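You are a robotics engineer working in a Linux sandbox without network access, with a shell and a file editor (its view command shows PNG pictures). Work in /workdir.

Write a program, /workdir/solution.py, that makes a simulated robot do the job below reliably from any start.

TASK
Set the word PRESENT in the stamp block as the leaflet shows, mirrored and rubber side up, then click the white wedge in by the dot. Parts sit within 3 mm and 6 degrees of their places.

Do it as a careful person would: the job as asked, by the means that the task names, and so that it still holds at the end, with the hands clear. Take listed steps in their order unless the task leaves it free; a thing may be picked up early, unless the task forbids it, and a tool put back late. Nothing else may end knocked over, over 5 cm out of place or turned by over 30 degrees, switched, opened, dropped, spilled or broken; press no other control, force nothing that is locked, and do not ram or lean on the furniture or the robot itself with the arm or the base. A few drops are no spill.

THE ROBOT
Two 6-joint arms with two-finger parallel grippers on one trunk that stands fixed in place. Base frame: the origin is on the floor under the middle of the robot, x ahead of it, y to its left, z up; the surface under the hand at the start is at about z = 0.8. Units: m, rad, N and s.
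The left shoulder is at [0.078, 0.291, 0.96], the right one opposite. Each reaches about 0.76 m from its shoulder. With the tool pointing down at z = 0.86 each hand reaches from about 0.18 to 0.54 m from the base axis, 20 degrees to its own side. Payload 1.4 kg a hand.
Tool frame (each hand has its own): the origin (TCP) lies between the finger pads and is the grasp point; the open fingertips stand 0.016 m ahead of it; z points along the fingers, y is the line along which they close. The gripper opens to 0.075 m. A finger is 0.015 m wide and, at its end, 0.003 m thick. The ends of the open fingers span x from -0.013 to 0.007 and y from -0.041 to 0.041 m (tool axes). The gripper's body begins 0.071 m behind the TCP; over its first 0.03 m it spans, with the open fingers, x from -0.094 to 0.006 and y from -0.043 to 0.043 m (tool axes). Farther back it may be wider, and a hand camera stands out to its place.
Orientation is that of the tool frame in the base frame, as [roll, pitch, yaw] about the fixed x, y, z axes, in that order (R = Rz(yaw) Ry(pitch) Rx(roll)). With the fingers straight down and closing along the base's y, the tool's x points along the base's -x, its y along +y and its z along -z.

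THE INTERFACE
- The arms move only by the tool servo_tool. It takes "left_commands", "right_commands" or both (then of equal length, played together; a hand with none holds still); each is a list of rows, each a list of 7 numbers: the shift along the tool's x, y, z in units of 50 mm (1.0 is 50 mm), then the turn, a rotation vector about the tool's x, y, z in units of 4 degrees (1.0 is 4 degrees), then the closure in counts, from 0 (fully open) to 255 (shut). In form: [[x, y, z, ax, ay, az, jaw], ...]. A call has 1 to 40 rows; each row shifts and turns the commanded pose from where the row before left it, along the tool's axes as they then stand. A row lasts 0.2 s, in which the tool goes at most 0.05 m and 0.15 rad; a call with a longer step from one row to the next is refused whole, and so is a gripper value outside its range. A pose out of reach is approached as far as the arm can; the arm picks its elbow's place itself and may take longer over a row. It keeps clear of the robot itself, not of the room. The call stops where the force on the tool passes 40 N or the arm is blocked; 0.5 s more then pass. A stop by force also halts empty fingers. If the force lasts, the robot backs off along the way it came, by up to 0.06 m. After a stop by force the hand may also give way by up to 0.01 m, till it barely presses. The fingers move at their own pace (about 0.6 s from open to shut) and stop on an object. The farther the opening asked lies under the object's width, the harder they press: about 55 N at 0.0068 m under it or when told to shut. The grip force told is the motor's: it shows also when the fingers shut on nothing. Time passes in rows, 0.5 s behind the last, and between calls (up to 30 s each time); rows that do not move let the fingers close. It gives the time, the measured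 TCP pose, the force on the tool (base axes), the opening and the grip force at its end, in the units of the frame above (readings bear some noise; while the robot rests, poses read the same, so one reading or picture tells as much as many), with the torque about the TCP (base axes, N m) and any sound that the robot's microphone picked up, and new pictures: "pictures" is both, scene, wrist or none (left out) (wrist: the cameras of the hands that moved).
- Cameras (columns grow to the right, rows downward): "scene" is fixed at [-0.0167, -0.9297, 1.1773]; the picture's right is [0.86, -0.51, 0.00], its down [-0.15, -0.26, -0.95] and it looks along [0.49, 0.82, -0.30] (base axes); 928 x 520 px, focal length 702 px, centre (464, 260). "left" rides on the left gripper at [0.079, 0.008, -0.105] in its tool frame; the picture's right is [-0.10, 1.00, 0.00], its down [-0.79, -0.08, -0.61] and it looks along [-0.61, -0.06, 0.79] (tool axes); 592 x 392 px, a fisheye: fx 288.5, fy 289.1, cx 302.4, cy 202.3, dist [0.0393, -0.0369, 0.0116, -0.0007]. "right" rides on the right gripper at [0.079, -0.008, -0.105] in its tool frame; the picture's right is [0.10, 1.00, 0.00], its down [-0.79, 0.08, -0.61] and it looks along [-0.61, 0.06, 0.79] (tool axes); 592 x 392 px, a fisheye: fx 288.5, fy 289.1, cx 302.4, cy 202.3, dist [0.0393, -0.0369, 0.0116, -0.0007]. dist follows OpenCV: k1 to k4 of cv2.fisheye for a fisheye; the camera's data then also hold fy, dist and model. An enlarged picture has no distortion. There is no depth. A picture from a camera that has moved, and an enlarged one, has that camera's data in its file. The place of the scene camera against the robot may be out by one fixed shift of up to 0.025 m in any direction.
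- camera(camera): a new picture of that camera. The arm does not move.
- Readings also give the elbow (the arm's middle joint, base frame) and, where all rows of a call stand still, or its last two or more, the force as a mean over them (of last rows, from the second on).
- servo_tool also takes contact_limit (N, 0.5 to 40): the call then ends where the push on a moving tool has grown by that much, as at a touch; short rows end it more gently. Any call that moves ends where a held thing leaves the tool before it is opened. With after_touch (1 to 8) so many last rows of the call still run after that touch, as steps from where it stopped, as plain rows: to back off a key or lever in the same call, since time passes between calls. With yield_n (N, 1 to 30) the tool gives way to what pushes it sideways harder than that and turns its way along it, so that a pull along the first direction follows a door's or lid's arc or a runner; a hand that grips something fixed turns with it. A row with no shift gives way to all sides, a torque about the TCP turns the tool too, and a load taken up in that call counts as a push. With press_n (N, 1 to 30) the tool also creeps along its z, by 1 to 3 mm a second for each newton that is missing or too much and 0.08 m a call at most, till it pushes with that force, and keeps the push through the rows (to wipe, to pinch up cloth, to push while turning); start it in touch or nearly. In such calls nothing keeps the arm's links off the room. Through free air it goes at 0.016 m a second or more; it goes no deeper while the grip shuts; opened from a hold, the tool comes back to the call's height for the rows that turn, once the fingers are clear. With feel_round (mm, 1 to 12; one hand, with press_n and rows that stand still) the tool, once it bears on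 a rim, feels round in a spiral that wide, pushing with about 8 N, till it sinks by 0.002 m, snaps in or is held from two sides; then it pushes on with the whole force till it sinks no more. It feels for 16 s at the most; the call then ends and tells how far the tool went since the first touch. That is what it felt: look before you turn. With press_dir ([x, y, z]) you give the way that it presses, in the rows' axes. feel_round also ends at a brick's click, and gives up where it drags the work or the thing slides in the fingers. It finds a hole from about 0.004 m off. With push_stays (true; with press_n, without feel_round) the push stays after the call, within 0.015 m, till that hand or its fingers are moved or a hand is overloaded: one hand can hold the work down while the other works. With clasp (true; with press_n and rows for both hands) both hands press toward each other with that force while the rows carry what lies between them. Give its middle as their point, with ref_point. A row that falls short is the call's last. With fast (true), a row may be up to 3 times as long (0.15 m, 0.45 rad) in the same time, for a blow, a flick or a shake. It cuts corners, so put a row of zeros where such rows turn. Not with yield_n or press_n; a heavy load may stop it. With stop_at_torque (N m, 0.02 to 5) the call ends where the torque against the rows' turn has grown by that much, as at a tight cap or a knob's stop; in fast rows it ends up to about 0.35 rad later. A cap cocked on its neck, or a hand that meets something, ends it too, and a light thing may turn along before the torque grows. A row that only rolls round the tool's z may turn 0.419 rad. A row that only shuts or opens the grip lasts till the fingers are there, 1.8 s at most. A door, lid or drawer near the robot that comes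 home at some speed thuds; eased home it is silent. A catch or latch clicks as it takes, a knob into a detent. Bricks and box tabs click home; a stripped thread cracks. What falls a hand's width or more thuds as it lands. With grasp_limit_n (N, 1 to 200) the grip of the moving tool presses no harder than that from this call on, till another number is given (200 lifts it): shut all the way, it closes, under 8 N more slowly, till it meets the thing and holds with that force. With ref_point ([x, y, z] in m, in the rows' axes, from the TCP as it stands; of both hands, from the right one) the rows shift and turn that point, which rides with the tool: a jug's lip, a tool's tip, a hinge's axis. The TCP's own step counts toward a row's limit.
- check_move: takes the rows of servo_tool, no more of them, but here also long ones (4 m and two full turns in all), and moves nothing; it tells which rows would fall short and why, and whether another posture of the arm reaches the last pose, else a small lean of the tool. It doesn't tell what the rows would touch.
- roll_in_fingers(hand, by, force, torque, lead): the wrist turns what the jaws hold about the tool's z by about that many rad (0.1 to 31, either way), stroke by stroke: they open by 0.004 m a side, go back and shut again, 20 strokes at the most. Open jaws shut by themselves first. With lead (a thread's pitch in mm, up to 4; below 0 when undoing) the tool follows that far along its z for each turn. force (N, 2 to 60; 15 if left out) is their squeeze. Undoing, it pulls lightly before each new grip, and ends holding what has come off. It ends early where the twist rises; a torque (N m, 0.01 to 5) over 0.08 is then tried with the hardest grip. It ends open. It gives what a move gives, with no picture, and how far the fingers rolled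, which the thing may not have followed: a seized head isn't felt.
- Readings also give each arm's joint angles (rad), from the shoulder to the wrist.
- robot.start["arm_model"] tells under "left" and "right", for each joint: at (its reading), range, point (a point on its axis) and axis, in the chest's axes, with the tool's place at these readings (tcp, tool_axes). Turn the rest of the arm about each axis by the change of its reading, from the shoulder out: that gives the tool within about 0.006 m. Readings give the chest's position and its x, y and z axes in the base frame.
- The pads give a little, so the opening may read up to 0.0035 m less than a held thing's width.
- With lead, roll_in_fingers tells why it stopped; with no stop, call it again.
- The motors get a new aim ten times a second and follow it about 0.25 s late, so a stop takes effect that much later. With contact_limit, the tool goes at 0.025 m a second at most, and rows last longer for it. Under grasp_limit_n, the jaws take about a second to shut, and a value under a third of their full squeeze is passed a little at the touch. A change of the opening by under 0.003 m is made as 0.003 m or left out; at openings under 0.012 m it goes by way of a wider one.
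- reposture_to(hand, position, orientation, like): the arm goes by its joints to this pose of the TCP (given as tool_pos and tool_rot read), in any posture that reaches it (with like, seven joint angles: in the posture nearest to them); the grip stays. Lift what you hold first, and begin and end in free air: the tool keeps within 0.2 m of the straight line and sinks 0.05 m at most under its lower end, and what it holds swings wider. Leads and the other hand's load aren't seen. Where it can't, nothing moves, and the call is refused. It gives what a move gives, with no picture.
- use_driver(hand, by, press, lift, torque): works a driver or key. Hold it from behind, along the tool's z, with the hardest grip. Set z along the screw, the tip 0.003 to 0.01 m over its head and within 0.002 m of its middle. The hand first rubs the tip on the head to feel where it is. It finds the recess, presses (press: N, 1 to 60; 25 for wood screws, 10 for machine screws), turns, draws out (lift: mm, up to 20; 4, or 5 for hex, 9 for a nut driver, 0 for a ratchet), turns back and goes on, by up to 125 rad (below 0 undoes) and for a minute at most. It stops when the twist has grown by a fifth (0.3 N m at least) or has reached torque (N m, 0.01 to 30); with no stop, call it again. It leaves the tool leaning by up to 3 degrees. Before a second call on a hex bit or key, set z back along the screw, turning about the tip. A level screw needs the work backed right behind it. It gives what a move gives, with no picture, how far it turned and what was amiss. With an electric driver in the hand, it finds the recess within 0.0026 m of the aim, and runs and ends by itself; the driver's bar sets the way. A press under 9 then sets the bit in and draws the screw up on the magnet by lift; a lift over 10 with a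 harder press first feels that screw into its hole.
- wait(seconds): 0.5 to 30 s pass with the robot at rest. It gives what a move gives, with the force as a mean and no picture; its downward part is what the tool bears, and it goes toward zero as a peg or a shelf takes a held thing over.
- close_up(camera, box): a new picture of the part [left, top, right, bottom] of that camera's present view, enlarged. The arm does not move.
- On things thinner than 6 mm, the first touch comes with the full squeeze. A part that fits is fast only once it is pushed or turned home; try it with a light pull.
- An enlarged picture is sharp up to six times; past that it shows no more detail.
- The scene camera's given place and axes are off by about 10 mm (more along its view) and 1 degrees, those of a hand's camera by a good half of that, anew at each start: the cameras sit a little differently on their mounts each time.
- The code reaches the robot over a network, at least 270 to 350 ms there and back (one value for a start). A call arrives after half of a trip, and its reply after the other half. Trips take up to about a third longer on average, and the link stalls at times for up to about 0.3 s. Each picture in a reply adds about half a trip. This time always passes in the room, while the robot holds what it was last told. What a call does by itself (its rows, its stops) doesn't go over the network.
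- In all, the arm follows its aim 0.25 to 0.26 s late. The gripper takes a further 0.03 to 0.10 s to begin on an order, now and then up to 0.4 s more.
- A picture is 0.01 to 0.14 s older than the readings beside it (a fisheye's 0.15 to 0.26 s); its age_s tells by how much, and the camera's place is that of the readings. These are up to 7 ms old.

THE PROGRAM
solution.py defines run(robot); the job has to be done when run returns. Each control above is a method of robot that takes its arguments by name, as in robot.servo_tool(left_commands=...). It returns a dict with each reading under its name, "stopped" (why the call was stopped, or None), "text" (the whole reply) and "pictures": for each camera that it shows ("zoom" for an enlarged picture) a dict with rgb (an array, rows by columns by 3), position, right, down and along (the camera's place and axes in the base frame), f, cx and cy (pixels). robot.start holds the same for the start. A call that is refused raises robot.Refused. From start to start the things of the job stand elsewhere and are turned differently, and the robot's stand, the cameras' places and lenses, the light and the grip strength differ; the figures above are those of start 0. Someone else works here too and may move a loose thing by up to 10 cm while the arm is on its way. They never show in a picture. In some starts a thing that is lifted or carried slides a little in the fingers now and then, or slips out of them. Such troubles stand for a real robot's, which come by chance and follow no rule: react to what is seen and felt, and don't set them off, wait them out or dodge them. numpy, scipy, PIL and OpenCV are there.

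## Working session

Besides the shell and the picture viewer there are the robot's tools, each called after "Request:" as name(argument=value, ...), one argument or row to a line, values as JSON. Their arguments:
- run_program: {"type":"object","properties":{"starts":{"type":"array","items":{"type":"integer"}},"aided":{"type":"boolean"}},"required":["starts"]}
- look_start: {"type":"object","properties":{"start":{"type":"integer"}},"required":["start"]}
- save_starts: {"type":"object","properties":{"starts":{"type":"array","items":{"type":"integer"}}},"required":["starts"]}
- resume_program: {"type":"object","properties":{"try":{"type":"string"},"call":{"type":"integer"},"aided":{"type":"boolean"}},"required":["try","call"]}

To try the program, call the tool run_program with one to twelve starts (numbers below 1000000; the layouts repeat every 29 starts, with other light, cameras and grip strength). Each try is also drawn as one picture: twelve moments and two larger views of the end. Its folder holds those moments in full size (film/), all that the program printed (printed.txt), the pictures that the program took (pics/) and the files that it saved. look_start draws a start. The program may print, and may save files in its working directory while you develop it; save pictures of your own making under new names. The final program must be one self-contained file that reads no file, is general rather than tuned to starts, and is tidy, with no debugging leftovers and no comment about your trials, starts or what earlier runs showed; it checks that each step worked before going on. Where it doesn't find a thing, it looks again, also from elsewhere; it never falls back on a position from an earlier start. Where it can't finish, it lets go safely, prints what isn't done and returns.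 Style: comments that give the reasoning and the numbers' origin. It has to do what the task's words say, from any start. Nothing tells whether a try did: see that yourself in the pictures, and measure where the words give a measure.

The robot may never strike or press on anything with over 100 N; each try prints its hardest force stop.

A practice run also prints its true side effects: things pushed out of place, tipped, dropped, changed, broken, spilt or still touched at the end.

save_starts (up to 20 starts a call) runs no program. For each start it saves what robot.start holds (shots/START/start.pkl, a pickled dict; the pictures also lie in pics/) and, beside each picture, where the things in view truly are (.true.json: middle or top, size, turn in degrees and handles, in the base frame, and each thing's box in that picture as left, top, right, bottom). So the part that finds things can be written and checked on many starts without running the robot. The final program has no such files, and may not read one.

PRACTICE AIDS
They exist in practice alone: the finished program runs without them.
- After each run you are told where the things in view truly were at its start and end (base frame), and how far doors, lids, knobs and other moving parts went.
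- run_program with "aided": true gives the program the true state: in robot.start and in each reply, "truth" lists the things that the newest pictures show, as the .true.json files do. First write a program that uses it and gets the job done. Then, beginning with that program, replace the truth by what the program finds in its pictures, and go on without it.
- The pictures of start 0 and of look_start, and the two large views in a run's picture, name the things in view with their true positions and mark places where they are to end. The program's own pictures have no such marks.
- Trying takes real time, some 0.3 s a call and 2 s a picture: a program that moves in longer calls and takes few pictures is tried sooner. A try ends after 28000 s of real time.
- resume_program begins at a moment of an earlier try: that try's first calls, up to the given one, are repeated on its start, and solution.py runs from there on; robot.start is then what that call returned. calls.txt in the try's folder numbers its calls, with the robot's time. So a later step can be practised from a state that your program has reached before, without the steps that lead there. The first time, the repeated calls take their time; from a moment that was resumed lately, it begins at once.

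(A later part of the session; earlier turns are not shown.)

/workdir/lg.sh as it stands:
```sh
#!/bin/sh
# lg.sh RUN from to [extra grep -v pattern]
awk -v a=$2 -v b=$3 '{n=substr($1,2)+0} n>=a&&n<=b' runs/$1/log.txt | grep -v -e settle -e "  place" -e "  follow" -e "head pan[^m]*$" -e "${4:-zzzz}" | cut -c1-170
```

```bash
cd /workdir && cat src/9_job.py
```

```text
# ---------------------------------------------------------------------------------------------
# Looking
# ---------------------------------------------------------------------------------------------

# Scores of merit(): in close-ups true poses get over 0.6 and false ones under 0.55; wide pictures
# show less, and what they suggest is always checked in a close-up before it is gripped.
SURE, LIKELY = 0.57, 0.48
# Places from which views cover the board and the table round it.
SEARCH_PLACES = [(0.06, -0.13), (-0.1, -0.16), (0.06, 0.02), (-0.12, 0.0), (-0.1, 0.17), (0.04, 0.17), (0, -0.25),
                 (0.09, -0.06), (0.08, -0.2)]
# The middles of 41 mm tiles that cover the board and 8 cm of the table round it.
TILES = grid(np.linspace(-0.195, 0.135, 9), np.linspace(-0.29, 0.29, 15), [0])
TILES[:, 2] = ground(TILES) + 0.008


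class Bench:
    """What is known of the things on the table, and the looking that keeps it true."""

    def __init__(self, robot):
        self.hands = [Hand(robot, side) for side in SIDES]
        self.hand = self.hands[0]                  # the one at work; the other waits at home
        self.word = [Part(*entry) for entry in WORD]
        self.stamps, self.wedge = self.word[:-1], self.word[-1]
        self.parts = self.word + [Part(*entry) for entry in SPARES]
        self.leaflet = None
        self.ruled_out = []                        # colours and places that proved to be no part

    def others(self, part=None):
        return [other for other in self.parts if other.pose is not None and other is not part]

    def solids(self, part=None):
        """What may hide this part: the block, the board, the leaflet and all other parts."""
        poses = [(other, other.pose) for other in self.others(part) if not other.lost]
        if self.hand.load and self.hand.load[0] is not part:
            poses.append((self.hand.load[0], self.hand.tool @ self.hand.load[1]))
        parts = [carried(T, [other.solid])[0] for other, T in poses]
        return FIXTURE.solids + [solid(sheet_corners(self.leaflet))] + parts

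    def room(self, part=None, hand=None):
        """All but this part. A lost one still counts where it was, in case it was only overlooked."""
        hand = hand or self.hand
        other = self.hands[hand is self.hands[0]]
        return Room(self.others(part), self.leaflet, hand.base, other.tool_at(other.home))

    def use(self, hand):
        if hand is not self.hand:
            self.hand.travel(self.hand.home, self.room())
            self.hand = hand

    # ----- The first look round

    def leave_start(self):
        """Brings both hands home, away from the leaflet's stand, which is as high as they are."""
        for hand in self.hands:
            hand.get_in_step()
            start = hand.reading
            x, y, z = start[:3, 3]
            places = []
            if z < 0.95:
                # A low hand has the leaning sheet over it or before it, and steps out first.
                places = [(x, y + 0.11, z), (x - 0.1, y + 0.11, z + 0.1)] if x > 0.4 else [(x - 0.06, y, z)]
                places.append((min(x - 0.06, 0.28), places[-1][1], 1.03))
            hand.follow([ik(hand.side, pose(start[:3, :3], place)) for place in places] + [hand.home], 0.025)

    def calibrate(self, hand):
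        """Finds the camera's true place on the gripper, against several backgrounds if need be."""
        mounts = []
        for shift in (None, (0, 0), (0.04, -0.08), (-0.03, -0.04), (0.04, 0)):
            if shift is None:
                picture = hand.robot.start["pictures"][hand.side]
            else:
                place = (shift[0], shift[1] * SIDES[hand.side], 0)
                hand.follow([ik(hand.side, pose(p=place) @ fk(hand.side, hand.home))])
                picture = hand.picture()
            mounts += [mount for mount in [fit_mount(picture, hand.side, hand.opening)] if mount is not None]
            if len(mounts) == 2:
                break
        if not mounts:
            raise Setback(f"the {hand.side} camera does not show the fingers clearly")
        hand.mount = mounts[0] @ twist(untwist(inv(mounts[0]) @ mounts[-1]) / 2)

    def find_block(self, hand):
        """Looks for the block from one high place after another. Gives the view that shows it, if any."""
        s = SIDES[hand.side]
        for x, y, yaw, tilt in ((0.33, 0.12, -25, 10), (0.36, 0.08, -20, 28), (0.3, 0.03, -10, 10),
                                (0.3, 0.15, -45, 10), (0.27, 0.2, -10, 10), (0.27, 0.1, 0, 10)):
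            hand.follow([ik(hand.side, pose(attitude(yaw * s, tilt), (x, y * s, 1.0)))])
            picture, hand.base = hand.picture(), np.eye(4)
            for guess in guess_block(hand.view_of(picture)):
                hand.base = inv(guess)
                view = hand.view_of(picture)
                if hand.place(view, FIXTURE.solids):
                    return view
        return None

    def survey(self):
        """Finds the cameras' places, the block and the leaflet."""
        self.leave_start()
        for hand in self.hands:
            self.calibrate(hand)
        left, right = self.hands
        views = [self.find_block(left)]
        if views[0]:                               # from its home the right hand sees the leaflet, and mostly the block
            right.start_from(left)
            views.append(right.look(FIXTURE.solids))
        if not views[0] or not views[1].placed:
            left.follow([left.home])
            bypass = ik(right.side, pose(p=(0.02, 0.22, 0)) @ fk(right.side, right.home))    # round the leaflet
            right.follow([bypass])
            view = self.find_block(right)
            right.follow([bypass, right.home])
            if not view and not views[0]:
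                raise Setback("the stamp block was not found")
            # A camera that missed the block is of little use, and a dazzled one may have mistaken it.
            if not view:
                right.start_from(left)
                right.dazzled = True
            elif not views[0] or left.dazzled:
                left.start_from(right)
                left.dazzled, views[0] = True, view
            views[1:] = [right.look(FIXTURE.solids)]
        for shift in ((0, 0.08, 0), (0.02, 0.14, 0.02), None):
            self.leaflet, match = find_leaflet(views)
            log("leaflet", self.leaflet[:2, 3], match)
            if match > 0.7 or shift is None:       # its drawings in full view give about 1.1
                break
            right.follow([ik(right.side, pose(p=shift) @ fk(right.side, right.home))])
            views.append(right.look(FIXTURE.solids))
            right.follow([right.home])
        self.notice(views[0])

    def look_round(self):
        """Looks for all parts before any is touched, as a hand might knock one that it has overlooked."""
        # A dazzled hand will do little of the looking, so it first learns its arm's errors at the block.
        for hand in (hand for hand in self.hands if hand.dazzled):
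            eyes = []
            with suppress(Setback):                # it may not reach that near
                for distance in (0.26, 0.22, 0.18, 0.18):
                    self.go_and_see(np.zeros(3), distance, seen_from=eyes, hands=[hand])
                    eyes.append(hand.look(self.solids()).eye)
        for point in ((-0.05, 0.1, BOARD_Z), (-0.05, -0.13, BOARD_Z)):
            self.go_and_see(np.array(point), 0.27)
            self.examine(self.look())
        for part in self.parts:
            if part.lost:
                self.search(part, 1)
        # Either E will do for either place; they are taken from right to left.
        first, second = (part for part in self.stamps if part.name == "E")
        if not first.lost and not second.lost and first.pose[1, 3] > second.pose[1, 3]:
            first.pose, second.pose = second.pose, first.pose
            first.detail, second.detail = second.detail, first.detail
        return True

    # ----- Looking for parts

    def go_and_see(self, point, distance, wanted=UP, seen_from=(), part=None, hands=None):
        """Brings a camera to where it sees a point, or a part there, from about the wanted
        direction, and from elsewhere than before."""
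        yaws, tilts, offs = grid(np.arange(-120, 121, 15), np.arange(-35, 21, 5), (4, 12, 20)).T
        R = attitude(yaws, tilts)
        options = []
        for hand in hands or self.hands:
            # The point is to show so many degrees above the picture's middle, where the fingers end.
            rays = (R @ hand.mount[:3, :3] @ rot(0, rad(offs)))[..., 2]
            room = self.room(hand=hand)
            for reach in distance * np.array([1, 1.2, 1.5]):
                eyes = point - reach * rays
                tools = pose(R, eyes - R @ hand.mount[:3, 3])
                q = hand.solve(tools)
                ok = np.flatnonzero(joint_room(q) > 0.06)
                ok = ok[hand.clearances(q[ok], room, FULL_OPENING).min(1, initial=1) > 0.02]
                # Seen from 20 degrees aside, a part shows its sides as well as its top.
                cost = ((np.arccos(-rays[ok] @ wanted) - rad(20)) / rad(20)) ** 2
                for eye in seen_from:
                    cost += 4 * ramp(norm(rays[ok] - unit(point - eye), axis=1), 0.6, 0.2)
                cost += 3 * hidden(point, eyes[ok], self.solids(part) if part else [])
                cost += 8 * hidden(point, eyes[ok], [room.sheet], 0.015)
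                # The block should be in the picture too, to place it by.
                block = apply(inv(tools[ok] @ hand.mount), grid([0], (-BLOCK_Y, 0, BLOCK_Y), [0]))
                slopes = block[..., :2] / block[..., 2:].clip(0.01)
                cost += 1 - ((np.abs(slopes[..., 0]) < 1.2) & (np.abs(slopes[..., 1] + 0.25) < 0.45)).mean(1)
                cost += 0.4 * norm(q[ok] - hand.joints, axis=1) + 0.7 * (hand is not self.hand)
                cost += 3 * (reach / distance - 1) + 6 * hand.dazzled
                options += [(c, hand, q[k]) for c, k in zip(cost, ok)]
        for _, hand, q in sorted(options, key=lambda option: option[0])[:48:4]:
            if hand.route(q, self.room(hand=hand), FULL_OPENING, 0.006):
                self.use(hand)
                hand.jaw = FULL_OPENING
                return hand.travel(q, self.room())
        raise Setback("no camera can be brought to see that place")

    def look(self):
        """A picture by the hand at work, from which all that is known is brought up to date."""
        view = self.hand.look(self.solids())
        if view.placed:
            self.notice(view)
        return view

    def notice(self, view):
        """Marks loose stamps that are no longer where they were as lost, and looks for the lost ones."""
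        for part in self.others():
            if part.lost or part.seated or not part.colour:
                continue
            solids, middle = self.solids(part), part.pose[:3, 3]
            if view.scale(middle) < 0.9 or view.sees(apply(part.pose, part.skin[::7]), solids).mean() < 0.6:
                continue
            likeness = view.likeness(sample(view.rgb, view.pixels(apply(part.pose, part.spots))), part.colour)
            if likeness[[BODY, RUBBER]].max(0).mean() < 0.06:
                log("  gone", part.name, middle)
                part.lost = True
            elif view.scale(middle) > 1.35 * part.detail:
                self.adopt([part], view, [middle])
        lost = [part for part in self.parts if part.lost and part.colour]
        spots = colour_spots(view, {part.colour for part in lost}, self.solids()) if lost else {}
        for part in lost:
            self.adopt([part], view, spots[part.colour])

    def is_open(self, part, place, view):
        """Whether a place is neither another part's nor ruled out for this one, nor owes its colour
        in the view to a twin that stands before it."""
        others = [other for other in self.others(part) if not other.lost]
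        twins = [carried(other.pose, [other.solid])[0] for other in others if other.colour == part.colour]
        if hidden(view.eye, place[None], twins, 0.003)[0]:
            return False
        taken = [other.pose[:3, 3] for other in others]
        taken += [spot for colour, spot in self.ruled_out if colour == part.colour]
        if self.hand.load:
            taken.append((self.hand.tool @ self.hand.load[1])[:3, 3])
        on_block = (np.abs(place[:2]) < (BLOCK_X, BLOCK_Y)).all()
        return all(norm(place - spot) > 0.013 for spot in taken) and (part in self.word or not on_block)

    def adopt(self, parts, view, places, least=LIKELY, radius=15):
        """Takes the best pose of any of these parts within radius (mm) of any place, if it is good enough."""
        found = [(*locate(view, part, place, radius, self.solids(part))[0], part)
                 for part, place in product(parts, places) if self.is_open(part, place, view)]
        found = [(score, T, part) for score, T, part in found if score > least and self.is_open(part, T[:3, 3], view)]
        if found:
            score, T, part = ranked(found)[0]
            part.pose, part.detail, part.lost = T, view.scale(T[:3, 3]), False
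            log("  adopt", part.name, "%.2f" % score, describe(T, part))

    def examine(self, view, least=SURE):
        """Checks in close-ups the patches of colour that might be lost parts. A pale patch may be
        the wedge, or any stamp seen from straight above."""
        colours = sorted({part.colour for part in self.parts if part.lost and part.colour}) + [None]
        for colour, places in colour_spots(view, colours, self.solids()).items():
            for place in places:
                parts = [part for part in self.parts
                         if part.lost and colour in (None, part.colour) and self.is_open(part, place, view)]
                if parts:
                    self.adopt(parts, self.hand.enlarge(view, place, 0.075), [place], least)

    def comb(self, view, point, board_too):
        """On the table's white paper the wedge shows by faint edges alone, and only in close-ups.
        So these are taken tile by tile, from a point outward."""
        tiles = TILES[(board_too | (ground(TILES) == TABLE_Z)) & view.sees(TILES, self.solids())]
        for tile in sorted(tiles, key=lambda tile: norm(tile - point)):
            if self.wedge.lost and norm(tile - point) < 0.125:
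                self.adopt([self.wedge], self.hand.enlarge(view, tile, 0.085), [tile], radius=29)

    def search(self, part, rounds):
        """Looks where the part was last, then goes on with its rounds over the board, each from
        other sides than those before. Tells whether something like the part has turned up."""
        def found_at(x, y, distance, seen_from, thorough):
            point = np.array([x, y, BOARD_Z])
            self.go_and_see(point, distance, seen_from=seen_from)
            view = self.look()
            if part.lost:
                self.examine(view, LIKELY if thorough else SURE)
< truncated lines 270-416 >
...def let_go(self):
        """Opens the fingers a little and draws them up."""
        hand = self.hand
        room = self.room(self.release() if hand.load else None)
        hand.set_jaw(hand.opening + 0.012)
        hand.rise(0.035, room)

    def carry(self, T):
        hand = self.hand
        hand.travel(hand.solve(T @ inv(hand.load[1])), self.room())

    def put_down(self, T):
        hand = self.hand
        self.carry(pose(p=0.022 * UP) @ T)
        tool = T @ inv(hand.load[1])               # a slip in the fingers must not turn the hand
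        self.check_load()
        part, held = hand.load
        tool = part.settled(tool @ held) @ inv(held)
        self.check_room(tool, load=hand.load)
        hand.straight(tool, free=False)
        hand.settle(tool, (0.005, 0.005, 0.002), free=False)
        self.let_go()

    def recover(self):
        """Frees the hand: what it still holds goes down where there is room."""
        hand = self.hand
        for attempt in range(6):
            try:
                if hand.load and hand.is_empty():
                    self.release().lost = True
                if not hand.load:
                    # Above the parts it is free already, and higher up it might meet the leaflet.
                    tip = apply(hand.tool, TIP[:1])[0]
                    return self.let_go() if tip[2] < ground(tip) + 0.032 else None
                hand.rise(0.025, self.room())
                self.check_load()
                (part, held), room = hand.load, self.room()
                tips = Rotation.from_rotvec(np.outer(rad([0, 90, -90]), hand.tool[:3, 1])).as_matrix()
                faces = np.array([flattened(pose(R) @ hand.tool @ held)[:3, :3] for R in tips])
                R = (rot(2, rad(np.arange(0, 360, 15)))[:, None] @ faces).reshape(-1, 1, 3, 3)
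                poses = part.settled(pose(R, free_places(room)).reshape(-1, 4, 4))
                costs = hand.strain(poses @ inv(held), room, hand.opening + 0.01) + poses[:, 2, 2] * -0.5
                return self.put_down(poses[np.argsort(costs)[3 * attempt]])
            except Setback:
                log("RECOVER")
                continue
        if hand.load:                              # no better place can be reached: straight down
            part, held = hand.load
            hand.straight(part.settled(hand.tool @ held) @ inv(held), free=False)
        self.let_go()

    # ----- The slot

    def place_of(self, part):
        """The y of a part's middle in the finished row."""
        widths = [2 * other.half[0] for other in self.word[:self.word.index(part)]]
        return SLOT_Y - sum(widths) - part.half[0]

    def entry_of(self, part):
        """The y at which a part comes down: a little short of the row, but a stamp within the slot."""
        end = min([SLOT_Y] + [other.pose[1, 3] - other.half[0] for other in self.stamps if other.seated])
        return max(end - part.half[0] - INSERT_GAP, (end - SLOT_Y) / 2 if part.colour else -np.inf)

    def stands_in_row(self, part, T):
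        """Whether the part at T stands in the slot the right way round, and at most 9 mm short, so
        that the next can push it home. Until it clicks, the wedge stands up to 3 mm high."""
        x, y, z = T[:3, 3]
        turned = min(difference(part, T, pose(goal[:3, :3], T[:3, 3])) for goal in slot_poses(part, 0))
        return (turned < 0.003 and abs(x) < 0.003 and -0.009 < y - self.place_of(part) < 0.005
                and z - part.half[2] < SLOT_Z + 0.0043)

    def seat(self, part):
        """Notes that the part is in the row, and has pushed the earlier ones along."""
        part.seated, part.lost = True, False
        short = np.clip(self.place_of(part) - part.pose[1, 3] - 0.002, 0, None)
        for other in self.stamps[:self.word.index(part) + 1]:
            y = max(self.place_of(other) - short, -1 if other is part else other.pose[1, 3])
            other.pose = pose(rot(2, -np.pi / 2), (0, y, SLOT_Z + other.half[2]))

    def insert(self, goal):
        """Brings the held part down at goal, pushes it up to the row and leaves it in the slot."""
        hand, part = self.hand, self.hand.load[0]
        entry, place, depth = goal[1, 3], self.place_of(part), INSERT_DEPTH
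        aside = np.zeros(3)

        def foot():
            return apply(hand.tool @ hand.load[1], [-part.half[2] * UP])[0]

        def move_foot(y, z, free=False):
            hand.straight(pose(goal[:3, :3], aside + (0, y, z + part.half[2])) @ inv(hand.load[1]), 0.006, free)

        def check():
            if not self.check_load():
                raise Setback(f"the {part.name} cannot be made out in the fingers")
            self.check_room(goal @ inv(hand.load[1]))

        def slide():
            aside[1] = 0
            for push in (0.004, 0.007, 0.01):
                move_foot(place + push, -depth)
                log("slid", push, "lag %.1f z %.1f" % ((place + push - foot()[1]) * 1e3, foot()[2] * 1e3), hand.reply[hand.side + "_force"])
                if foot()[1] < place + push - 0.003 or foot()[2] > -0.0025:    # it has met the row, or risen out
                    break
            return foot()[2] < -0.004

        self.carry(pose(p=(INSERT_DEPTH + 0.024) * UP) @ goal)
        check()
        self.row_in_doubt = True
        move_foot(entry, 0.019, free=True)         # lined up while still above the row's letters
        move_foot(entry, 0.005, free=True)
        log("beside", ((foot() - (0, entry, 0)) * 1e3).round(1), hand.reply[hand.side + "_force"])
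        if foot()[2] > 0.011:
            raise Setback(f"the {part.name} has come down on something")
        if part is self.wedge:
            # The slot has just 1.2 mm to spare for it, so from over the rim it first closes up the row.
            move_foot(place + 0.002, 0.004)
            log("closed", ((foot() - (0, place, 0)) * 1e3).round(1), hand.reply[hand.side + "_force"])
            entry = place - 0.0006
        # The slot's play and the foot's chamfer take in about 1.2 mm of error, and the arm scatters
        # by nearly as much. So it tries lightly, and lifts off again if the part stops on the rim.
        for attempt in range(10):
            if attempt % 3 == 0:
                check()
            move_foot(entry, -depth)
            if foot()[2] < -0.0025:
                check()
            log("down", ((foot() - (0, entry, 0)) * 1e3).round(1), (aside * 1e3).round(1), np.degrees(untwist(hand.tool @ hand.load[1] @ inv(goal))[3:]).round(1), hand.reply[hand.side + "_force"])
            if foot()[2] >= -0.0025:
                aside[:2] = (aside - 0.35 * (foot() - (0, entry, 0)))[:2].clip(-0.0025, 0.0025)
            elif part is self.wedge or slide():
                break
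            else:                                  # in some postures the arm ends its moves high
                depth = min(depth + 0.003, 0.013)
            move_foot(entry, max(foot()[2], 0) + 0.005, free=bool(part.colour))
        else:
            raise Setback(f"the {part.name} does not go into the slot")
        y = min(foot()[1], place)
        self.let_go()
        part.pose, part.detail = pose(goal[:3, :3], (0, y, SLOT_Z + part.half[2])), np.inf
        for either in self.hands:                  # a push on the block may slide the board a little
            either.covariance += 0.0015 ** 2 * SLIDE

    def check_seat(self, part, view):
        """Whether a close-up from that view shows the part standing in the row as it was put."""
        zoom, solids = self.hand.enlarge(view, part.pose[:3, 3], 0.07), self.solids(part)
        starts = [pose(p=(0, shift, 0)) @ part.pose for shift in (0, -0.003, 0.003, -0.006, 0.006)]
        prior = firmness((0.001, 0.01, 0.0005 if part.colour else 0.003, 0.01, 0.01, 0.03))
        poses = [fit_part(zoom, part, start, lambda _: start, prior, solids) for start in starts]
        # The expected pose gets a head start. The wedge needs more, as the slot hides its foot and
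        # the little that shows suits other poses nearly as well.
        found = ranked((merit(zoom, part, T, solids) + (0.02 if part.colour else 0.08), T) for T in poses)
        score, T = ranked(found + locate(zoom, part, found[0][1][:3, 3], 10, solids))[0]
        log("seat", part.name, "%.2f expected %.2f" % (score, found[0][0]), self.stands_in_row(part, T), describe(T, part), show(zoom, part, T))
        if score < SURE or not self.stands_in_row(part, T):
            return False
        part.pose = T
        return True

    def look_over(self):
        """The parts of the row that none of up to three looks at it shows in their places."""
        doubtful, views = [part for part in self.word if part.seated], []
        while doubtful and len(views) < 3:
            middle = np.array([0, np.mean([self.place_of(part) for part in doubtful]), 0])
            self.go_and_see(middle, 0.19, seen_from=[view.eye for view in views])
            views.append(self.look())
            if views[-1].placed:
                doubtful = [part for part in doubtful if not self.check_seat(part, views[-1])]
        if doubtful and not any(view.placed for view in views):
            raise Setback("the block is no longer where it was")
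        return doubtful

    # ----- The steps

    def advance(self, part):
        """Brings the part one grasp nearer to its place in the row."""
        plan = self.pick(part)
        cost, direct, T = plan.destination(self.hand.load[1], self.room())
        log("destination", "%.2f" % cost, direct, describe(T), "tilt %.0f" % tilt_of((T @ inv(self.hand.load[1]))[:3, :3]))
        if not np.isfinite(cost):
            raise Setback(f"the {part.name} sits badly in the fingers")
        if direct:
            self.insert(T)
            if self.check_seat(part, self.look()):
                self.seat(part)
                self.row_in_doubt = part is self.wedge             # the full row is looked over anyway
        else:
            self.put_down(T)

    def take_out(self, part):
        """Lays a part from the block back on the board, where all of it can be seen."""
        part.seated = False
        self.inspect(part)
        if part.on_block:
            self.row_in_doubt = True
            self.pick(part)
            self.recover()

    def press_wedge(self):
        """Presses on the wedge with the shut fingertips until it clicks."""
        # The fingertips lie across the slot, to keep off the taller stamp beside the wedge. Leaning
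        # by 15 degrees, they press with their front edge, and that stands right under the wrist.
        wedge, tip = self.wedge, np.array([0.006, 0, 0.016])
        yaws, tilts, _ = grid(np.arange(-30, 31, 10), np.arange(5, 41, 5), [0]).T
        R = attitude(yaws, tilts)
        top = np.array([0, self.place_of(wedge) - 0.001, SLOT_Z + 2 * wedge.half[2]])
        tools = pose(R, top - R @ tip)
        costs = np.array([hand.strain(tools, self.room(wedge, hand), 0.0) + 0.7 * (hand is not self.hand)
                          + np.abs(yaws) / 30 + np.abs(tilts - 15) / 15 + repeats(wedge.tried, hand, R, 12)
                          for hand in self.hands])
        if not np.isfinite(costs.min()):
            raise Setback("no hand reaches the wedge's top")
        which, best = np.unravel_index(costs.argmin(), costs.shape)
        hand, tool = self.hands[which], tools[best]
        wedge.tried.append((hand, R[best]))
        log("press", costs.min(), hand.side, yaws[best], tilts[best])
        self.use(hand)
        hand.jaw, self.row_in_doubt = 0.0, True
        hand.travel(hand.solve(pose(p=0.028 * UP) @ tool), self.room())
        self.look()
        for _ in range(3):                         # until the tips have come down on its middle
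            hand.straight(pose(p=0.012 * UP) @ tool)
            self.look()
            hand.straight(tool, 0.006, free=False)
            miss = apply(hand.tool, [tip])[0] - top
            log("landed", miss * 1e3, hand.reply[hand.side + "_force"])
            if (np.abs(miss[:2]) < (0.003, 0.002)).all():
                break
        # Push fits take up to 30 N, of which the touch gives about 4. Rocking frees a wedge that sticks.
        rocking = 2 * np.array([(0, 0, 0), (1, 0, 0), (0, -1, 0), (-1, 0, 0), (0, 1, 0), (0, 0, 0)])
        for force in (15, 26):
            if not hand.clicked:
                hand.push(tip, rocking - force * UP)
                log("pressed", force, (apply(hand.tool, [tip])[0] - top) * 1e3, hand.reply[hand.side + "_force"], hand.reply.get("heard"))
        hand.straight(pose(p=0.03 * UP) @ tool)
        if not hand.clicked:
            raise Setback("the wedge did not click")

    def go_on(self):
        """Takes the next step, in the leaflet's order, and tells whether the wedge has clicked."""
        if self.clicked:
            return True
        if self.row_in_doubt:
            for part in self.look_over():
                part.seated = False
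            self.row_in_doubt = False
        part = next((part for part in self.word if not part.seated), None)
        if part is None:
            self.press_wedge()
            return True
        self.inspect(part)
        # If it is amiss, it and all after it come off the block, starting at the row's open end.
        amiss = [other for other in self.word[self.word.index(part):] if other.on_block]
        if self.stands_in_row(part, part.pose):
            self.seat(part)
        elif amiss:
            self.take_out(amiss[-1])
        else:
            self.advance(part)
        return False

    def persist(self, step, patience):
        """Repeats a step until it tells that it is through. A setback counts as four steps."""
        trouble = "it did not come out right"
        while patience > 0:
            patience -= 1
            try:
                if step():
                    return
            except (Setback, ValueError, IndexError) as setback:   # the latter from a fit with no data
                log("SETBACK", setback)
                trouble, patience = setback, patience - 3
                self.recover()
        raise Setback(trouble)


def run(robot):
    job = Job(robot)
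    try:
        job.survey()
        with suppress(Setback):                    # what it misses is sought again when its turn comes
            job.persist(job.look_round, 12)
        job.persist(job.go_on, 120)
        doubts = [f"The last look is unclear on the {part.name}." for part in job.look_over()]
        print("PRESENT is set, and the wedge has clicked in.", *doubts)
    except Setback as setback:
        missing = [stamp.name for stamp in job.stamps if not stamp.seated] + ["wedge"] * (not job.clicked)
        print(f"Not done: {setback}. Not in place: {', '.join(missing) or 'nothing that is known'}.")
    try:
        if job.leaflet is not None:
            job.hand.travel(job.hand.home, job.room())
    except Setback as setback:
        print(f"The hand stays where it is: {setback}.")
```

```bash
cd /workdir && sed -n 268,418p src/9_job.py
```

```text
            if part.lost:
                self.examine(view, LIKELY if thorough else SURE)
            if part is self.wedge:
                self.comb(view, point, thorough)
            return not part.lost

        if part.pose is not None and found_at(*part.pose[:2, 3], 0.23, [], True):
            return True
        for _ in range(rounds * len(SEARCH_PLACES)):
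            done, k = divmod(len(part.sought), len(SEARCH_PLACES))
            if done > 1 and k == 0:                # it may have been ruled out wrongly, or taken for another
                self.ruled_out.clear()
                for other in self.parts:
                    other.lost = not other.seated
            try:
                distance = (0.22, 0.18, 0.28)[done % 3]
                if found_at(*SEARCH_PLACES[k], distance, part.sought[k::len(SEARCH_PLACES)], done > 0):
                    return True
            finally:
                part.sought.append((self.hand.tool @ self.hand.mount)[:3, 3])
        return False

    def inspect(self, part):
        """Finds how a part lies, in close-ups from as many sides as it takes to be sure."""
        zooms, earlier = [], []
        for _ in range(9):
            if part.lost:
                zooms, earlier = [], []
                if not self.search(part, 3):
                    raise Setback(f"the {part.name} was not found")
            before = part.pose[:3, 3]
            wanted = unit(UP + 0.8 * part.pose[:3, 2] * bool(part.colour))
            self.go_and_see(before, 0.17, wanted, [zoom.eye for zoom in zooms], part)
            view = self.look()
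            if norm(part.pose[:3, 3] - before) > 0.025:             # it has turned up elsewhere
                zooms, earlier = [], []
                continue
            zooms.append(self.hand.enlarge(view, part.pose[:3, 3], 0.075))
            solids = self.solids(part)
            found = locate(zooms[-1], part, part.pose[:3, 3], 14, solids)
            if earlier:                            # no two views agree to the millimetre, so each judges alone
                found = distinct(part, [(np.mean([locate_near(zoom, part, T, solids)[0] for zoom in zooms]), T)
                                        for _, T in found[:4] + earlier])
            (score, T), (rival, _) = found[:2]
            if any(other.seated and norm(other.pose[:3, 3] - T[:3, 3]) < 0.008 for other in self.others(part)):
                score = 0                          # that is a stamp of the row, such as its twin
            earlier = found[:3] * view.placed      # poses from an unplaced view may be a centimetre out
            log("inspect", part.name, self.hand.side, "%.2f rival %.2f" % (score, rival), describe(T, part), show(zooms[-1], part, T))
            if score > LIKELY:
                part.pose, part.detail, part.lost = T, zooms[-1].scale(T[:3, 3]), False
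            if score > SURE and (view.placed and score > rival + 0.08 or len(zooms) == 3):
                return
            if score < LIKELY or len(zooms) == 3:
                self.ruled_out.append((part.colour, before))
                part.lost = True
        raise Setback(f"the {part.name} could not be made out")


# ---------------------------------------------------------------------------------------------
# The job
# ---------------------------------------------------------------------------------------------

class Job(Bench):
    """Takes the parts to the slot, one after the other."""

    row_in_doubt = False                           # whether a hand may have upset it since the last look

    @property
    def clicked(self):
        return any(hand.clicked for hand in self.hands)

    # ----- Taking and putting down

    def check_place(self, part):
        """Refines a part's pose from where the hand stands, just before it is gripped."""
        hand, before = self.hand, part.pose
        view, solids = self.look(), self.solids(part)
        shown, _ = shown_edges(view, part, before, solids)
        if len(shown) < 30 or view.sees(apply(before, part.skin), solids).mean() < 0.5:
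            log("check", part.name, "hidden")
            return                                 # too little shows from here; the grip will tell
        zoom = hand.enlarge(view, before[:3, 3], 0.06)
        score, T = locate_near(zoom, part, before, solids)
        log("check", part.name, "%.2f" % score, "%.1f" % (difference(part, T, before) * 1e3), describe(T, part), show(zoom, part, T))
        if score >= LIKELY:
            part.pose, part.lost = T, False
        elif part.colour or not hand.dazzled:      # glare may wash out the white wedge
            raise Setback(f"the {part.name} is not as it was")

    def check_load(self):
        """Finds how the held part sits in the fingers now. False if the picture does not tell."""
        hand = self.hand
        part, held = hand.load
        view = self.look()
        if hand.is_empty():
            raise Setback(f"the {part.name} has slipped out")
        zoom = hand.enlarge(view, (hand.tool @ held)[:3, 3], 0.06)
        score, now = locate_held(zoom, part, hand.tool, held, self.solids(part))
        log("load", part.name, "%.2f" % score, ((now - held)[:3, 3] * 1e3).round(1), (untwist(now @ inv(held))[4] * 1e3).round(), describe(hand.tool @ now, part), show(zoom, part, hand.tool @ now))
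        if score > 0.45:
            hand.load = (part, now)
        return score > 0.45

    def check_room(self, tool, part=None, load=None):
        """Makes sure that the hand still fits at a pose: things may have been moved meanwhile."""
        hand = self.hand
        q = hand.solve(tool)
        opening = hand.opening if hand.load else hand.jaw
        if joint_room(q) < -0.02 or hand.clearances(q, self.room(part), opening, load).min() < -0.004:
            raise Setback("the hand no longer fits where it was to go")

    def pick(self, part):
        """Takes the part with the first grasp of the best plan for it, and gives that plan."""
        plan = Plan(self.hands, part, self.entry_of(part), [self.room(part, hand) for hand in self.hands])
        hand = plan.hand
        part.tried.append((hand, plan.tool()[:3, :3]))
        self.use(hand)
        hand.jaw = plan.width + SPARE_OPENING
        hand.travel(hand.solve(pose(p=plan.approach) @ plan.tool()), self.room())
        self.check_place(part)
        self.check_room(plan.tool(), part)
        hand.straight(pose(p=0.75 * plan.approach) @ plan.tool())
        hand.straight(plan.tool())
        self.check_place(part)
        hand.settle(plan.tool(), 0.002)
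        hand.set_jaw(0.0)
        log("grip", part.name, "%.1f of %.1f" % (hand.opening * 1e3, plan.width * 1e3), hand.reply[hand.side + "_grip_force"])
        # The pads centre the part, and turn its faces parallel to them unless they hold it by its
        # edges. They give by up to 3.5 mm.
        held = inv(hand.tool) @ part.pose
        held[1, 3] = 0
        side = 2 * part.half[np.abs(held[1, :3]).argmax()]
        if not (side if plan.square else 2 * part.half.min()) - 0.0045 < hand.opening < plan.width + 0.002:
            raise Setback(f"the grip on the {part.name} missed")
        if plan.square or hand.opening < side + 0.001:
            held = flattened(held, np.array([0, 1, 0]))
        hand.load, part.pose = (part, held), None
        hand.rise(0.03, self.room())
        self.check_load()
        part.tried.clear()
        return plan

    def release(self):
        """Notes that the held part now lies below the hand."""
        (part, held), self.hand.load = self.hand.load, None
        part.pose, part.detail = part.settled(flattened(self.hand.tool @ held)), 0
        return part

    def let_go(self):
        """Opens the fingers a little and draws them up."""
        hand = self.hand
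```

```bash
cd /workdir && ./lg.sh 026_start319 0 1200 "  " | grep -v "  " | cut -c1-150 | awk 'NR%1==0' | head -150
```

```text
[41 83] grip T 17.0 of 18.0 54.8
[44 84] destination 2.14 False (-110.0 -140.0 -12.0) yaw -120 tilt 0 tilt -10
[53 98] inspect T right 0.90 rival 0.77 (-110.8 -139.6 -12.0) yaw -120 tilt 0 ERR [0.2 0.4 0. ] dyaw 0 ttilt 0 
[64 120] grip T 20.7 of 22.0 54.6
[67 122] destination 2.14 False (-110.0 -140.0 -12.0) yaw -120 tilt 0 tilt -15
[83 143] check T 0.90 2.3 (-109.7 -138.6 -12.0) yaw -121 tilt 0 ERR [0.3 0.4 0. ] dyaw -1 ttilt 0 
[84 146] grip T 20.7 of 22.0 55.2
[87 148] destination -0.78 True (0.0 52.6 5.0) yaw -90 tilt 0 tilt -15
[98 164] slid 0.004 lag 1.3 z -9.0 [-1.0, -0.1, -0.7]
[99 165] slid 0.007 lag 2.5 z -8.4 [5.2, -3.2, -1.5]
[100 166] slid 0.01 lag 5.3 z -8.5 [5.2, -3.6, -1.3]
[108 183] inspect N right 0.84 rival 0.58 (30.1 -246.5 -17.5) yaw 42 tilt 21 ERR [ 1.1 -1.5 -0.5] dyaw -1 ttilt 21 
[111 186] inspect N right 0.84 rival 0.58 (29.7 -246.2 -17.6) yaw -138 tilt 21 ERR [ 0.7 -1.2 -0.6] dyaw 179 ttilt 21 
[114 194] plan N 5.74 right [ 0.861 -0.503 -0.076] tilt 13 [-0. -0. 30.]
[118 211] check N 0.85 1.6 (30.1 -246.3 -18.5) yaw 42 tilt 22 ERR [ 1.1 -1.3 -1.5] dyaw -1 ttilt 21 
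[122 215] check N 0.83 0.7 (30.3 -246.3 -17.9) yaw 42 tilt 22 ERR [ 1.3 -1.3 -0.9] dyaw -1 ttilt 21 
[124 219] grip N 20.0 of 30.5 55.2
[127 221] destination 2.15 False (-110.0 -140.0 -12.0) yaw 120 tilt 0 tilt 19
[128] ODD stopped in row 10 (right hand): the held thing left the tool; the commanded pose is now the measured one {'stopped in row 10 (right hand)': 
[128 226] SETBACK the right arm stopped: stopped in row 10 (right hand): the held thing left the tool; the commanded pose is now the measured one
[139 255] check N hidden
[142 259] check N hidden
[143 261] grip N 21.1 of 22.0 55.4
[146 263] destination 4.55 False (-110.0 -200.0 -13.5) yaw 115 tilt 90 tilt 0
[155 280] inspect N right 0.83 rival 0.70 (-109.3 -199.8 -13.7) yaw 113 tilt 90 ERR [0.7 1.2 0.3] dyaw -4 ttilt 90 
[159 293] check N 0.82 1.6 (-109.4 -200.9 -13.1) yaw -104 tilt 90 ERR [0.6 0.1 0.9] dyaw 139 ttilt 90 
[163 297] check N 0.79 0.5 (-109.4 -200.6 -13.0) yaw -23 tilt 90 ERR [0.6 0.4 1. ] dyaw -140 ttilt 90 
[166 303] grip N 20.7 of 22.0 54.7
[169 305] destination 2.15 False (-110.0 120.0 -12.0) yaw -120 tilt 0 tilt -35
[178 321] inspect N left 0.85 rival 0.53 (-108.4 117.9 -12.1) yaw -120 tilt 0 ERR [-0.4 -0.1 -0.1] dyaw -0 ttilt 0 
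[186 338] grip N 20.7 of 22.0 54.7
[189 340] load N 0.81 [0.2 0.3 0.1] 3.0 (-106.5 118.9 17.4) yaw -120 tilt 1 ERR [0.5 1.9 0.4] dyaw -0 ttilt 0 
[189 340] destination -0.85 True (0.0 33.1 5.0) yaw 90 tilt 0 tilt 15
[197 355] down [ 3.6 -2.8 -0. ] [0. 0. 0.] [-0.3 -0.6 -0.1] [4.7, -2.2, 3.3]
[212 373] slid 0.004 lag 4.3 z -6.7 [4.3, -2.7, -0.2]
[219 383] inspect E left 0.88 rival 0.78 (-96.2 -62.1 -12.2) yaw 11 tilt 0 ERR [ 0.8 -0.1 -0.2] dyaw 0 ttilt 0 
[226 392] check E 0.86 0.7 (-96.6 -60.8 -11.9) yaw 11 tilt 2 ERR [0.4 1.2 0.1] dyaw 0 ttilt 0 
[228 396] grip E 21.1 of 22.0 54.9
[231 398] destination -0.41 True (0.0 14.6 5.0) yaw -90 tilt 0 tilt 15
[250 424] slid 0.004 lag 2.4 z -7.2 [5.6, -3.0, 0.4]
[251 425] slid 0.007 lag 5.1 z -6.9 [4.8, -3.2, 0.9]
[255 429] seat E 0.82 expected 0.82 True (0.1 22.9 3.6) yaw -91 tilt 5 ERR [0.1 1.9 1.6] dyaw -1 ttilt 0 
[273 469] grip S 14.1 of 15.0 55.3
[276 471] destination 5.00 False (-110.0 -140.0 -13.0) yaw -150 tilt 90 tilt -15
[288 493] inspect S right 0.74 rival 0.72 (-109.3 -141.1 -13.2) yaw -150 tilt 90 ERR [-0.3 -0.1 -0.2] dyaw -0 ttilt 90 
[299 518] grip S 13.7 of 15.0 55.4
[302 520] destination 2.60 False (-110.0 120.0 -12.0) yaw 90 tilt 0 tilt 55
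[329 585] grip S 20.7 of 22.0 55.0
[332 587] destination -0.27 True (0.0 -0.9 5.0) yaw -90 tilt 0 tilt -15
[343 605] slid 0.004 lag 2.6 z -8.3 [4.1, -2.7, -0.3]
[344 606] slid 0.007 lag 3.1 z -6.7 [4.9, -2.5, 0.1]
[354 623] check E 0.88 1.3 (59.1 177.2 -11.6) yaw 88 tilt 0 ERR [0.1 1.2 0.4] dyaw -0 ttilt 0 
[358 628] check E 0.80 0.6 (59.3 177.4 -12.0) yaw 88 tilt 1 ERR [0.3 1.4 0. ] dyaw 0 ttilt 0 
[359 630] grip E 15.2 of 16.0 55.1
[362 632] destination 2.93 False (-110.0 -80.0 -12.0) yaw 30 tilt 0 tilt 15
[381 666] grip E 20.7 of 22.0 55.3
[384 668] destination -0.17 True (0.0 -16.4 5.0) yaw -90 tilt 0 tilt -15
[385] ODD stopped in row 38 (left hand): the held thing left the tool; the commanded pose is now the measured one {'stopped in row 38 (left hand)': 't
[385 677] SETBACK the left arm stopped: stopped in row 38 (left hand): the held thing left the tool; the commanded pose is now the measured one
[416 744] grip E 20.7 of 22.0 55.2
[448 805] inspect E right 0.85 rival 0.85 (-110.4 -81.7 -12.0) yaw -60 tilt 180 ERR [-0.4 -0.7 -0. ] dyaw -180 ttilt 180 
[456 824] grip E 14.8 of 16.0 54.9
[459 826] load E 0.71 [0.5 0.1 0.3] -5.0 (-111.8 -80.7 20.0) yaw -60 tilt 179 ERR [0.2 1.3 1. ] dyaw -179 ttilt 179 
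[459 826] destination 5.26 False (-110.0 -80.0 -13.0) yaw -150 tilt 90 tilt -36
[485 879] grip E 15.2 of 16.0 54.3
[488 881] destination 2.87 False (-110.0 -80.0 -12.0) yaw -60 tilt 0 tilt -35
[497 897] inspect E left 0.90 rival 0.79 (-112.9 -78.6 -12.1) yaw -60 tilt 0 ERR [-0.9 -0.6 -0.1] dyaw -0 ttilt 0 
[505 911] grip E 21.1 of 22.0 54.9
[508 913] destination 0.81 True (0.0 -16.3 5.0) yaw -90 tilt 0 tilt 20
[519 926] slid 0.004 lag 5.2 z -7.9 [5.6, -3.0, -0.3]
[526 934] inspect R left 0.86 rival 0.60 (-82.9 47.6 -12.2) yaw -72 tilt 0 ERR [-0.9 -0.4 -0.2] dyaw -1 ttilt 0 
[535 953] grip R 20.7 of 22.0 54.7
[538 955] load R 0.87 [0.6 0.2 0.2] -1.0 (-82.8 47.5 14.0) yaw -71 tilt 1 ERR [-0.8 -0.5 -0. ] dyaw -0 ttilt 1 
[538 955] destination 0.11 True (0.0 -33.9 5.0) yaw -90 tilt 0 tilt -25
[549 969] slid 0.004 lag 1.4 z -7.3 [-3.9, -3.1, 0.3]
[550 970] slid 0.007 lag 4.2 z -7.2 [-4.8, -3.9, -0.5]
[558 985] inspect P left 0.13 rival 0.13 (-44.7 126.1 -12.0) yaw -178 tilt 0 ERR [50.3 47.1 -0. ] dyaw -84 ttilt 0 
[567 999] check P 0.84 1.0 (-94.7 79.1 -11.5) yaw -94 tilt 1 ERR [0.3 0.1 0.5] dyaw -0 ttilt 0 
[572 1006] grip P 21.1 of 22.0 55.4
[575 1008] destination 1.34 True (0.0 -51.9 5.0) yaw -90 tilt 0 tilt 30
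[586 1024] slid 0.004 lag 4.1 z -6.1 [4.7, -3.1, 0.1]
[590 1027] seat P 0.57 expected 0.57 True (0.4 -45.7 3.0) yaw -90 tilt 0 ERR [0.4 0.3 1. ] dyaw -0 ttilt 0 
[597 1043] check wedge 0.74 0.3 (44.3 -120.8 -16.9) yaw 111 tilt 90 ERR [0.3 1.2 0.1] dyaw -87 ttilt 90 
[603 1051] grip wedge 20.7 of 22.0 55.5
[606 1053] destination 3.29 False (-110.0 -80.0 -17.0) yaw -64 tilt 90 tilt 20
[623 1083] grip wedge 20.7 of 22.0 55.1
[626 1085] destination -0.63 True (0.0 -67.4 3.3) yaw -90 tilt 0 tilt -40
[632 1100] closed [0.4 1.4 5.2] [-4.4, -1.6, 0.3]
[645 1114] seat wedge 0.68 expected 0.50 False (0.9 -62.1 6.5) yaw -91 tilt 20 ERR [-0.1 -0.1 -1.5] dyaw -1 ttilt 18 
[649 1117] seat N 0.78 expected 0.78 True (-0.3 40.2 3.1) yaw -90 tilt 0 ERR [0.7 0.2 1.1] dyaw -180 ttilt 0 
[654 1117] seat P 0.82 expected 0.78 True (-0.2 -44.7 4.1) yaw -90 tilt 7 ERR [0.8 0.3 2.1] dyaw -0 ttilt 0 
[657 1128] inspect wedge right 0.46 rival 0.45 (1.6 -58.5 8.9) yaw -74 tilt 74 ERR [0.6 3.5 0.9] dyaw 16 ttilt 18 
[756 1260] inspect wedge left 0.44 rival 0.40 (176.3 129.4 -22.7) yaw 74 tilt 0 ERR [175.3 191.4 -30.7] dyaw 164 ttilt 18 
[828 1350] inspect wedge right 0.45 rival 0.44 (1.4 -64.8 4.8) yaw 90 tilt 25 ERR [ 0.4 -2.8 -3.2] dyaw 180 ttilt 18 
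[1058 1662] inspect wedge right 0.57 rival 0.43 (1.1 -61.6 9.0) yaw -90 tilt 17 ERR [0.1 0.4 1. ] dyaw -0 ttilt 18 
[1071 1685] grip wedge 20.7 of 22.0 55.0
[1088 1704] seat E 0.85 expected 0.85 True (0.3 21.7 3.1) yaw -90 tilt 0 ERR [0.3 0.7 1.1] dyaw 0 ttilt 0 
[1089 1704] seat S 0.80 expected 0.80 True (0.4 6.1 3.1) yaw -90 tilt 0 ERR [0.4 0.1 1.1] dyaw 0 ttilt 0 
[1090 1704] seat E 0.87 expected 0.87 True (0.3 -9.1 3.1) yaw -90 tilt 0 ERR [0.3 0.9 1.1] dyaw 0 ttilt 0 
[1091 1704] seat R 0.93 expected 0.89 True (0.5 -26.3 3.7) yaw -90 tilt 4 ERR [0.5 0.7 1.7] dyaw 0 ttilt 0 
[1092 1704] seat P 0.93 expected 0.91 True (0.5 -44.3 3.8) yaw -89 tilt 3 ERR [0.5 0.7 1.8] dyaw 1 ttilt 0 
[1103 1728] grip wedge 20.7 of 22.0 55.4
[1106 1730] destination -0.34 True (0.0 -66.8 3.3) yaw 90 tilt 0 tilt -30
[1111 1739] beside [0.9 0.4 6.2] [0.1, -0.3, 1.1]
[1129 1750] seat R 0.93 expected 0.92 True (0.2 -25.9 3.8) yaw -90 tilt 5 ERR [0.2 0.1 1.8] dyaw 0 ttilt 0 
[1135 1769] press 0.7617118042877187 left 0.0 25.0
[1141] ODD None {'heard': 'snap'}
[1145 1790] seat T 0.65 expected 0.65 True (0.1 60.5 2.8) yaw -90 tilt 0 ERR [0.1 0.5 0.8] dyaw 0 ttilt 0 
[1147 1790] seat E 0.86 expected 0.86 True (0.2 22.1 3.1) yaw -89 tilt 0 ERR [0.2 0.1 1.1] dyaw 1 ttilt 0 
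PRESENT is set, and the wedge has clicked in.
real 3276 s, cpu 480 s, 467 MB
```

```bash
cd /workdir && ./lg.sh 026_start319 626 680 | cut -c1-160; ./lg.sh 026_start319 1040 1075 | cut -c1-160; ls runs/026_start319/dbg | sed -n 1,400p | awk -F. '$1+0>=630 && $1+0<=660' | tr '\n' ' '
```

```text
[626 1085] load wedge 0.72 [0.6 0.2 0.3] -8.0 (-108.9 -80.0 12.1) yaw -48 tilt 91 ERR [-0.9  1.   1.1] dyaw -19 ttilt 90 
[626 1085] destination -0.63 True (0.0 -67.4 3.3) yaw -90 tilt 0 tilt -40
[629 1093] load wedge 0.73 [1.4 0.1 1.8] 203.0 (-1.8 -66.0 34.2) yaw -90 tilt 11 ERR [ 0.2  2.  -0.8] dyaw 0 ttilt 0 
[631 1099] beside [ 0.6 -0.5  5.7] [3.7, 0.4, 2.1]
[632 1100] closed [0.4 1.4 5.2] [-4.4, -1.6, 0.3]
[634 1100] load wedge 0.73 [-0. -0.  0.] 1.0 (2.2 -59.1 15.7) yaw -90 tilt 0 ERR [ 0.2  3.9 -1.3] dyaw 0 ttilt 11 
[637 1103] load wedge 0.73 [-0. -0.  0.] 1.0 (1.9 -61.1 7.8) yaw -90 tilt 0 ERR [ 0.9  1.9 -1.2] dyaw -0 ttilt 11 
[637 1103] down [ 2.  -0.1 -2.5] [0. 0. 0.] [ 0.1 -0.5 -0. ] [-0.1, -0.4, 2.0]
[641 1108] load wedge 0.73 [-0. -0.  0.] 0.0 (1.7 -59.7 7.7) yaw -90 tilt 1 ERR [ 0.7  3.3 -1.3] dyaw -0 ttilt 11 
[641 1108] down [ 1.8  1.4 -2.5] [-0.7  0.   0. ] [ 0.3 -0.6 -0. ] [-3.3, -0.4, 2.2]
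[645 1114] seat wedge 0.68 expected 0.50 False (0.9 -62.1 6.5) yaw -91 tilt 20 ERR [-0.1 -0.1 -1.5] dyaw -1 ttilt 18 
[648 1117] seat T 0.76 expected 0.73 True (0.2 57.6 4.0) yaw -90 tilt 7 ERR [ 0.2 -1.4  2. ] dyaw -0 ttilt 0 
[649 1117] seat N 0.78 expected 0.78 True (-0.3 40.2 3.1) yaw -90 tilt 0 ERR [0.7 0.2 1.1] dyaw -180 ttilt 0 
[650 1117] seat E 0.79 expected 0.79 True (-0.3 21.1 3.1) yaw -90 tilt 0 ERR [-0.3  0.1  1.1] dyaw -0 ttilt 0 
[651 1117] seat S 0.84 expected 0.84 True (-0.2 5.5 3.0) yaw -90 tilt 0 ERR [-0.2 -0.5  1. ] dyaw -0 ttilt 0 
[652 1117] seat E 0.88 expected 0.88 True (-0.2 -9.8 3.0) yaw -90 tilt 0 ERR [-0.2  0.2  1. ] dyaw 0 ttilt 0 
[653 1117] seat R 0.94 expected 0.94 True (-0.0 -27.6 3.1) yaw -90 tilt 0 ERR [-0.  -0.6  1.1] dyaw 0 ttilt 0 
[654 1117] seat P 0.82 expected 0.78 True (-0.2 -44.7 4.1) yaw -90 tilt 7 ERR [0.8 0.3 2.1] dyaw -0 ttilt 0 
[657 1128] inspect wedge right 0.46 rival 0.45 (1.6 -58.5 8.9) yaw -74 tilt 74 ERR [0.6 3.5 0.9] dyaw 16 ttilt 18 
[1040 1635]   adopt A 0.53 (-90.4 193.3 -12.1) yaw -78 tilt 0 ERR [-0.4  4.3 -0.1] dyaw -0 ttilt 0
[1052 1635]   adopt wedge 0.66 (1.2 -59.6 5.7) yaw -90 tilt 18 ERR [ 0.2  2.4 -2.3] dyaw 0 ttilt 18
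[1054 1654]   adopt L 0.70 (-92.0 0.4 -12.0) yaw -93 tilt 0 ERR [-0.   1.4 -0. ] dyaw 2 ttilt 0
[1055 1654] inspect wedge right 0.82 rival 0.55 (1.3 -60.7 7.9) yaw 89 tilt 18 ERR [ 0.3  1.3 -0.1] dyaw 179 ttilt 18 
[1058 1662] inspect wedge right 0.57 rival 0.43 (1.1 -61.6 9.0) yaw -90 tilt 17 ERR [0.1 0.4 1. ] dyaw -0 ttilt 18 
[1061 1668] inspect wedge right 0.69 rival 0.49 (1.0 -61.0 8.7) yaw 89 tilt 18 ERR [-0.   1.   0.7] dyaw 179 ttilt 18 
[1061 1668] plan wedge 0.94 right [ 0. -1.  0.] tilt -22 [-0.47   0.004 30.   ]
[1064 1676] check wedge 0.69 1.2 (0.6 -61.8 9.0) yaw 90 tilt 18 ERR [-0.4  0.2  1. ] dyaw 180 ttilt 18 
[1068 1680] check wedge 0.68 0.4 (0.8 -61.8 8.8) yaw 90 tilt 19 ERR [-0.2  0.2  0.8] dyaw -180 ttilt 18 
[1071 1685] grip wedge 20.7 of 22.0 55.0
[1074 1687] load wedge 0.72 [1.5 0.4 1.3] 106.0 (0.3 -60.9 34.5) yaw 91 tilt 13 ERR [-0.7  1.1 -0.5] dyaw 180 ttilt 18 
0634.jpg 0637.jpg 0641.jpg 0645.jpg 0648.jpg 0649.jpg 0650.jpg 0651.jpg 0652.jpg 0653.jpg 0654.jpg 0657.jpg 
```

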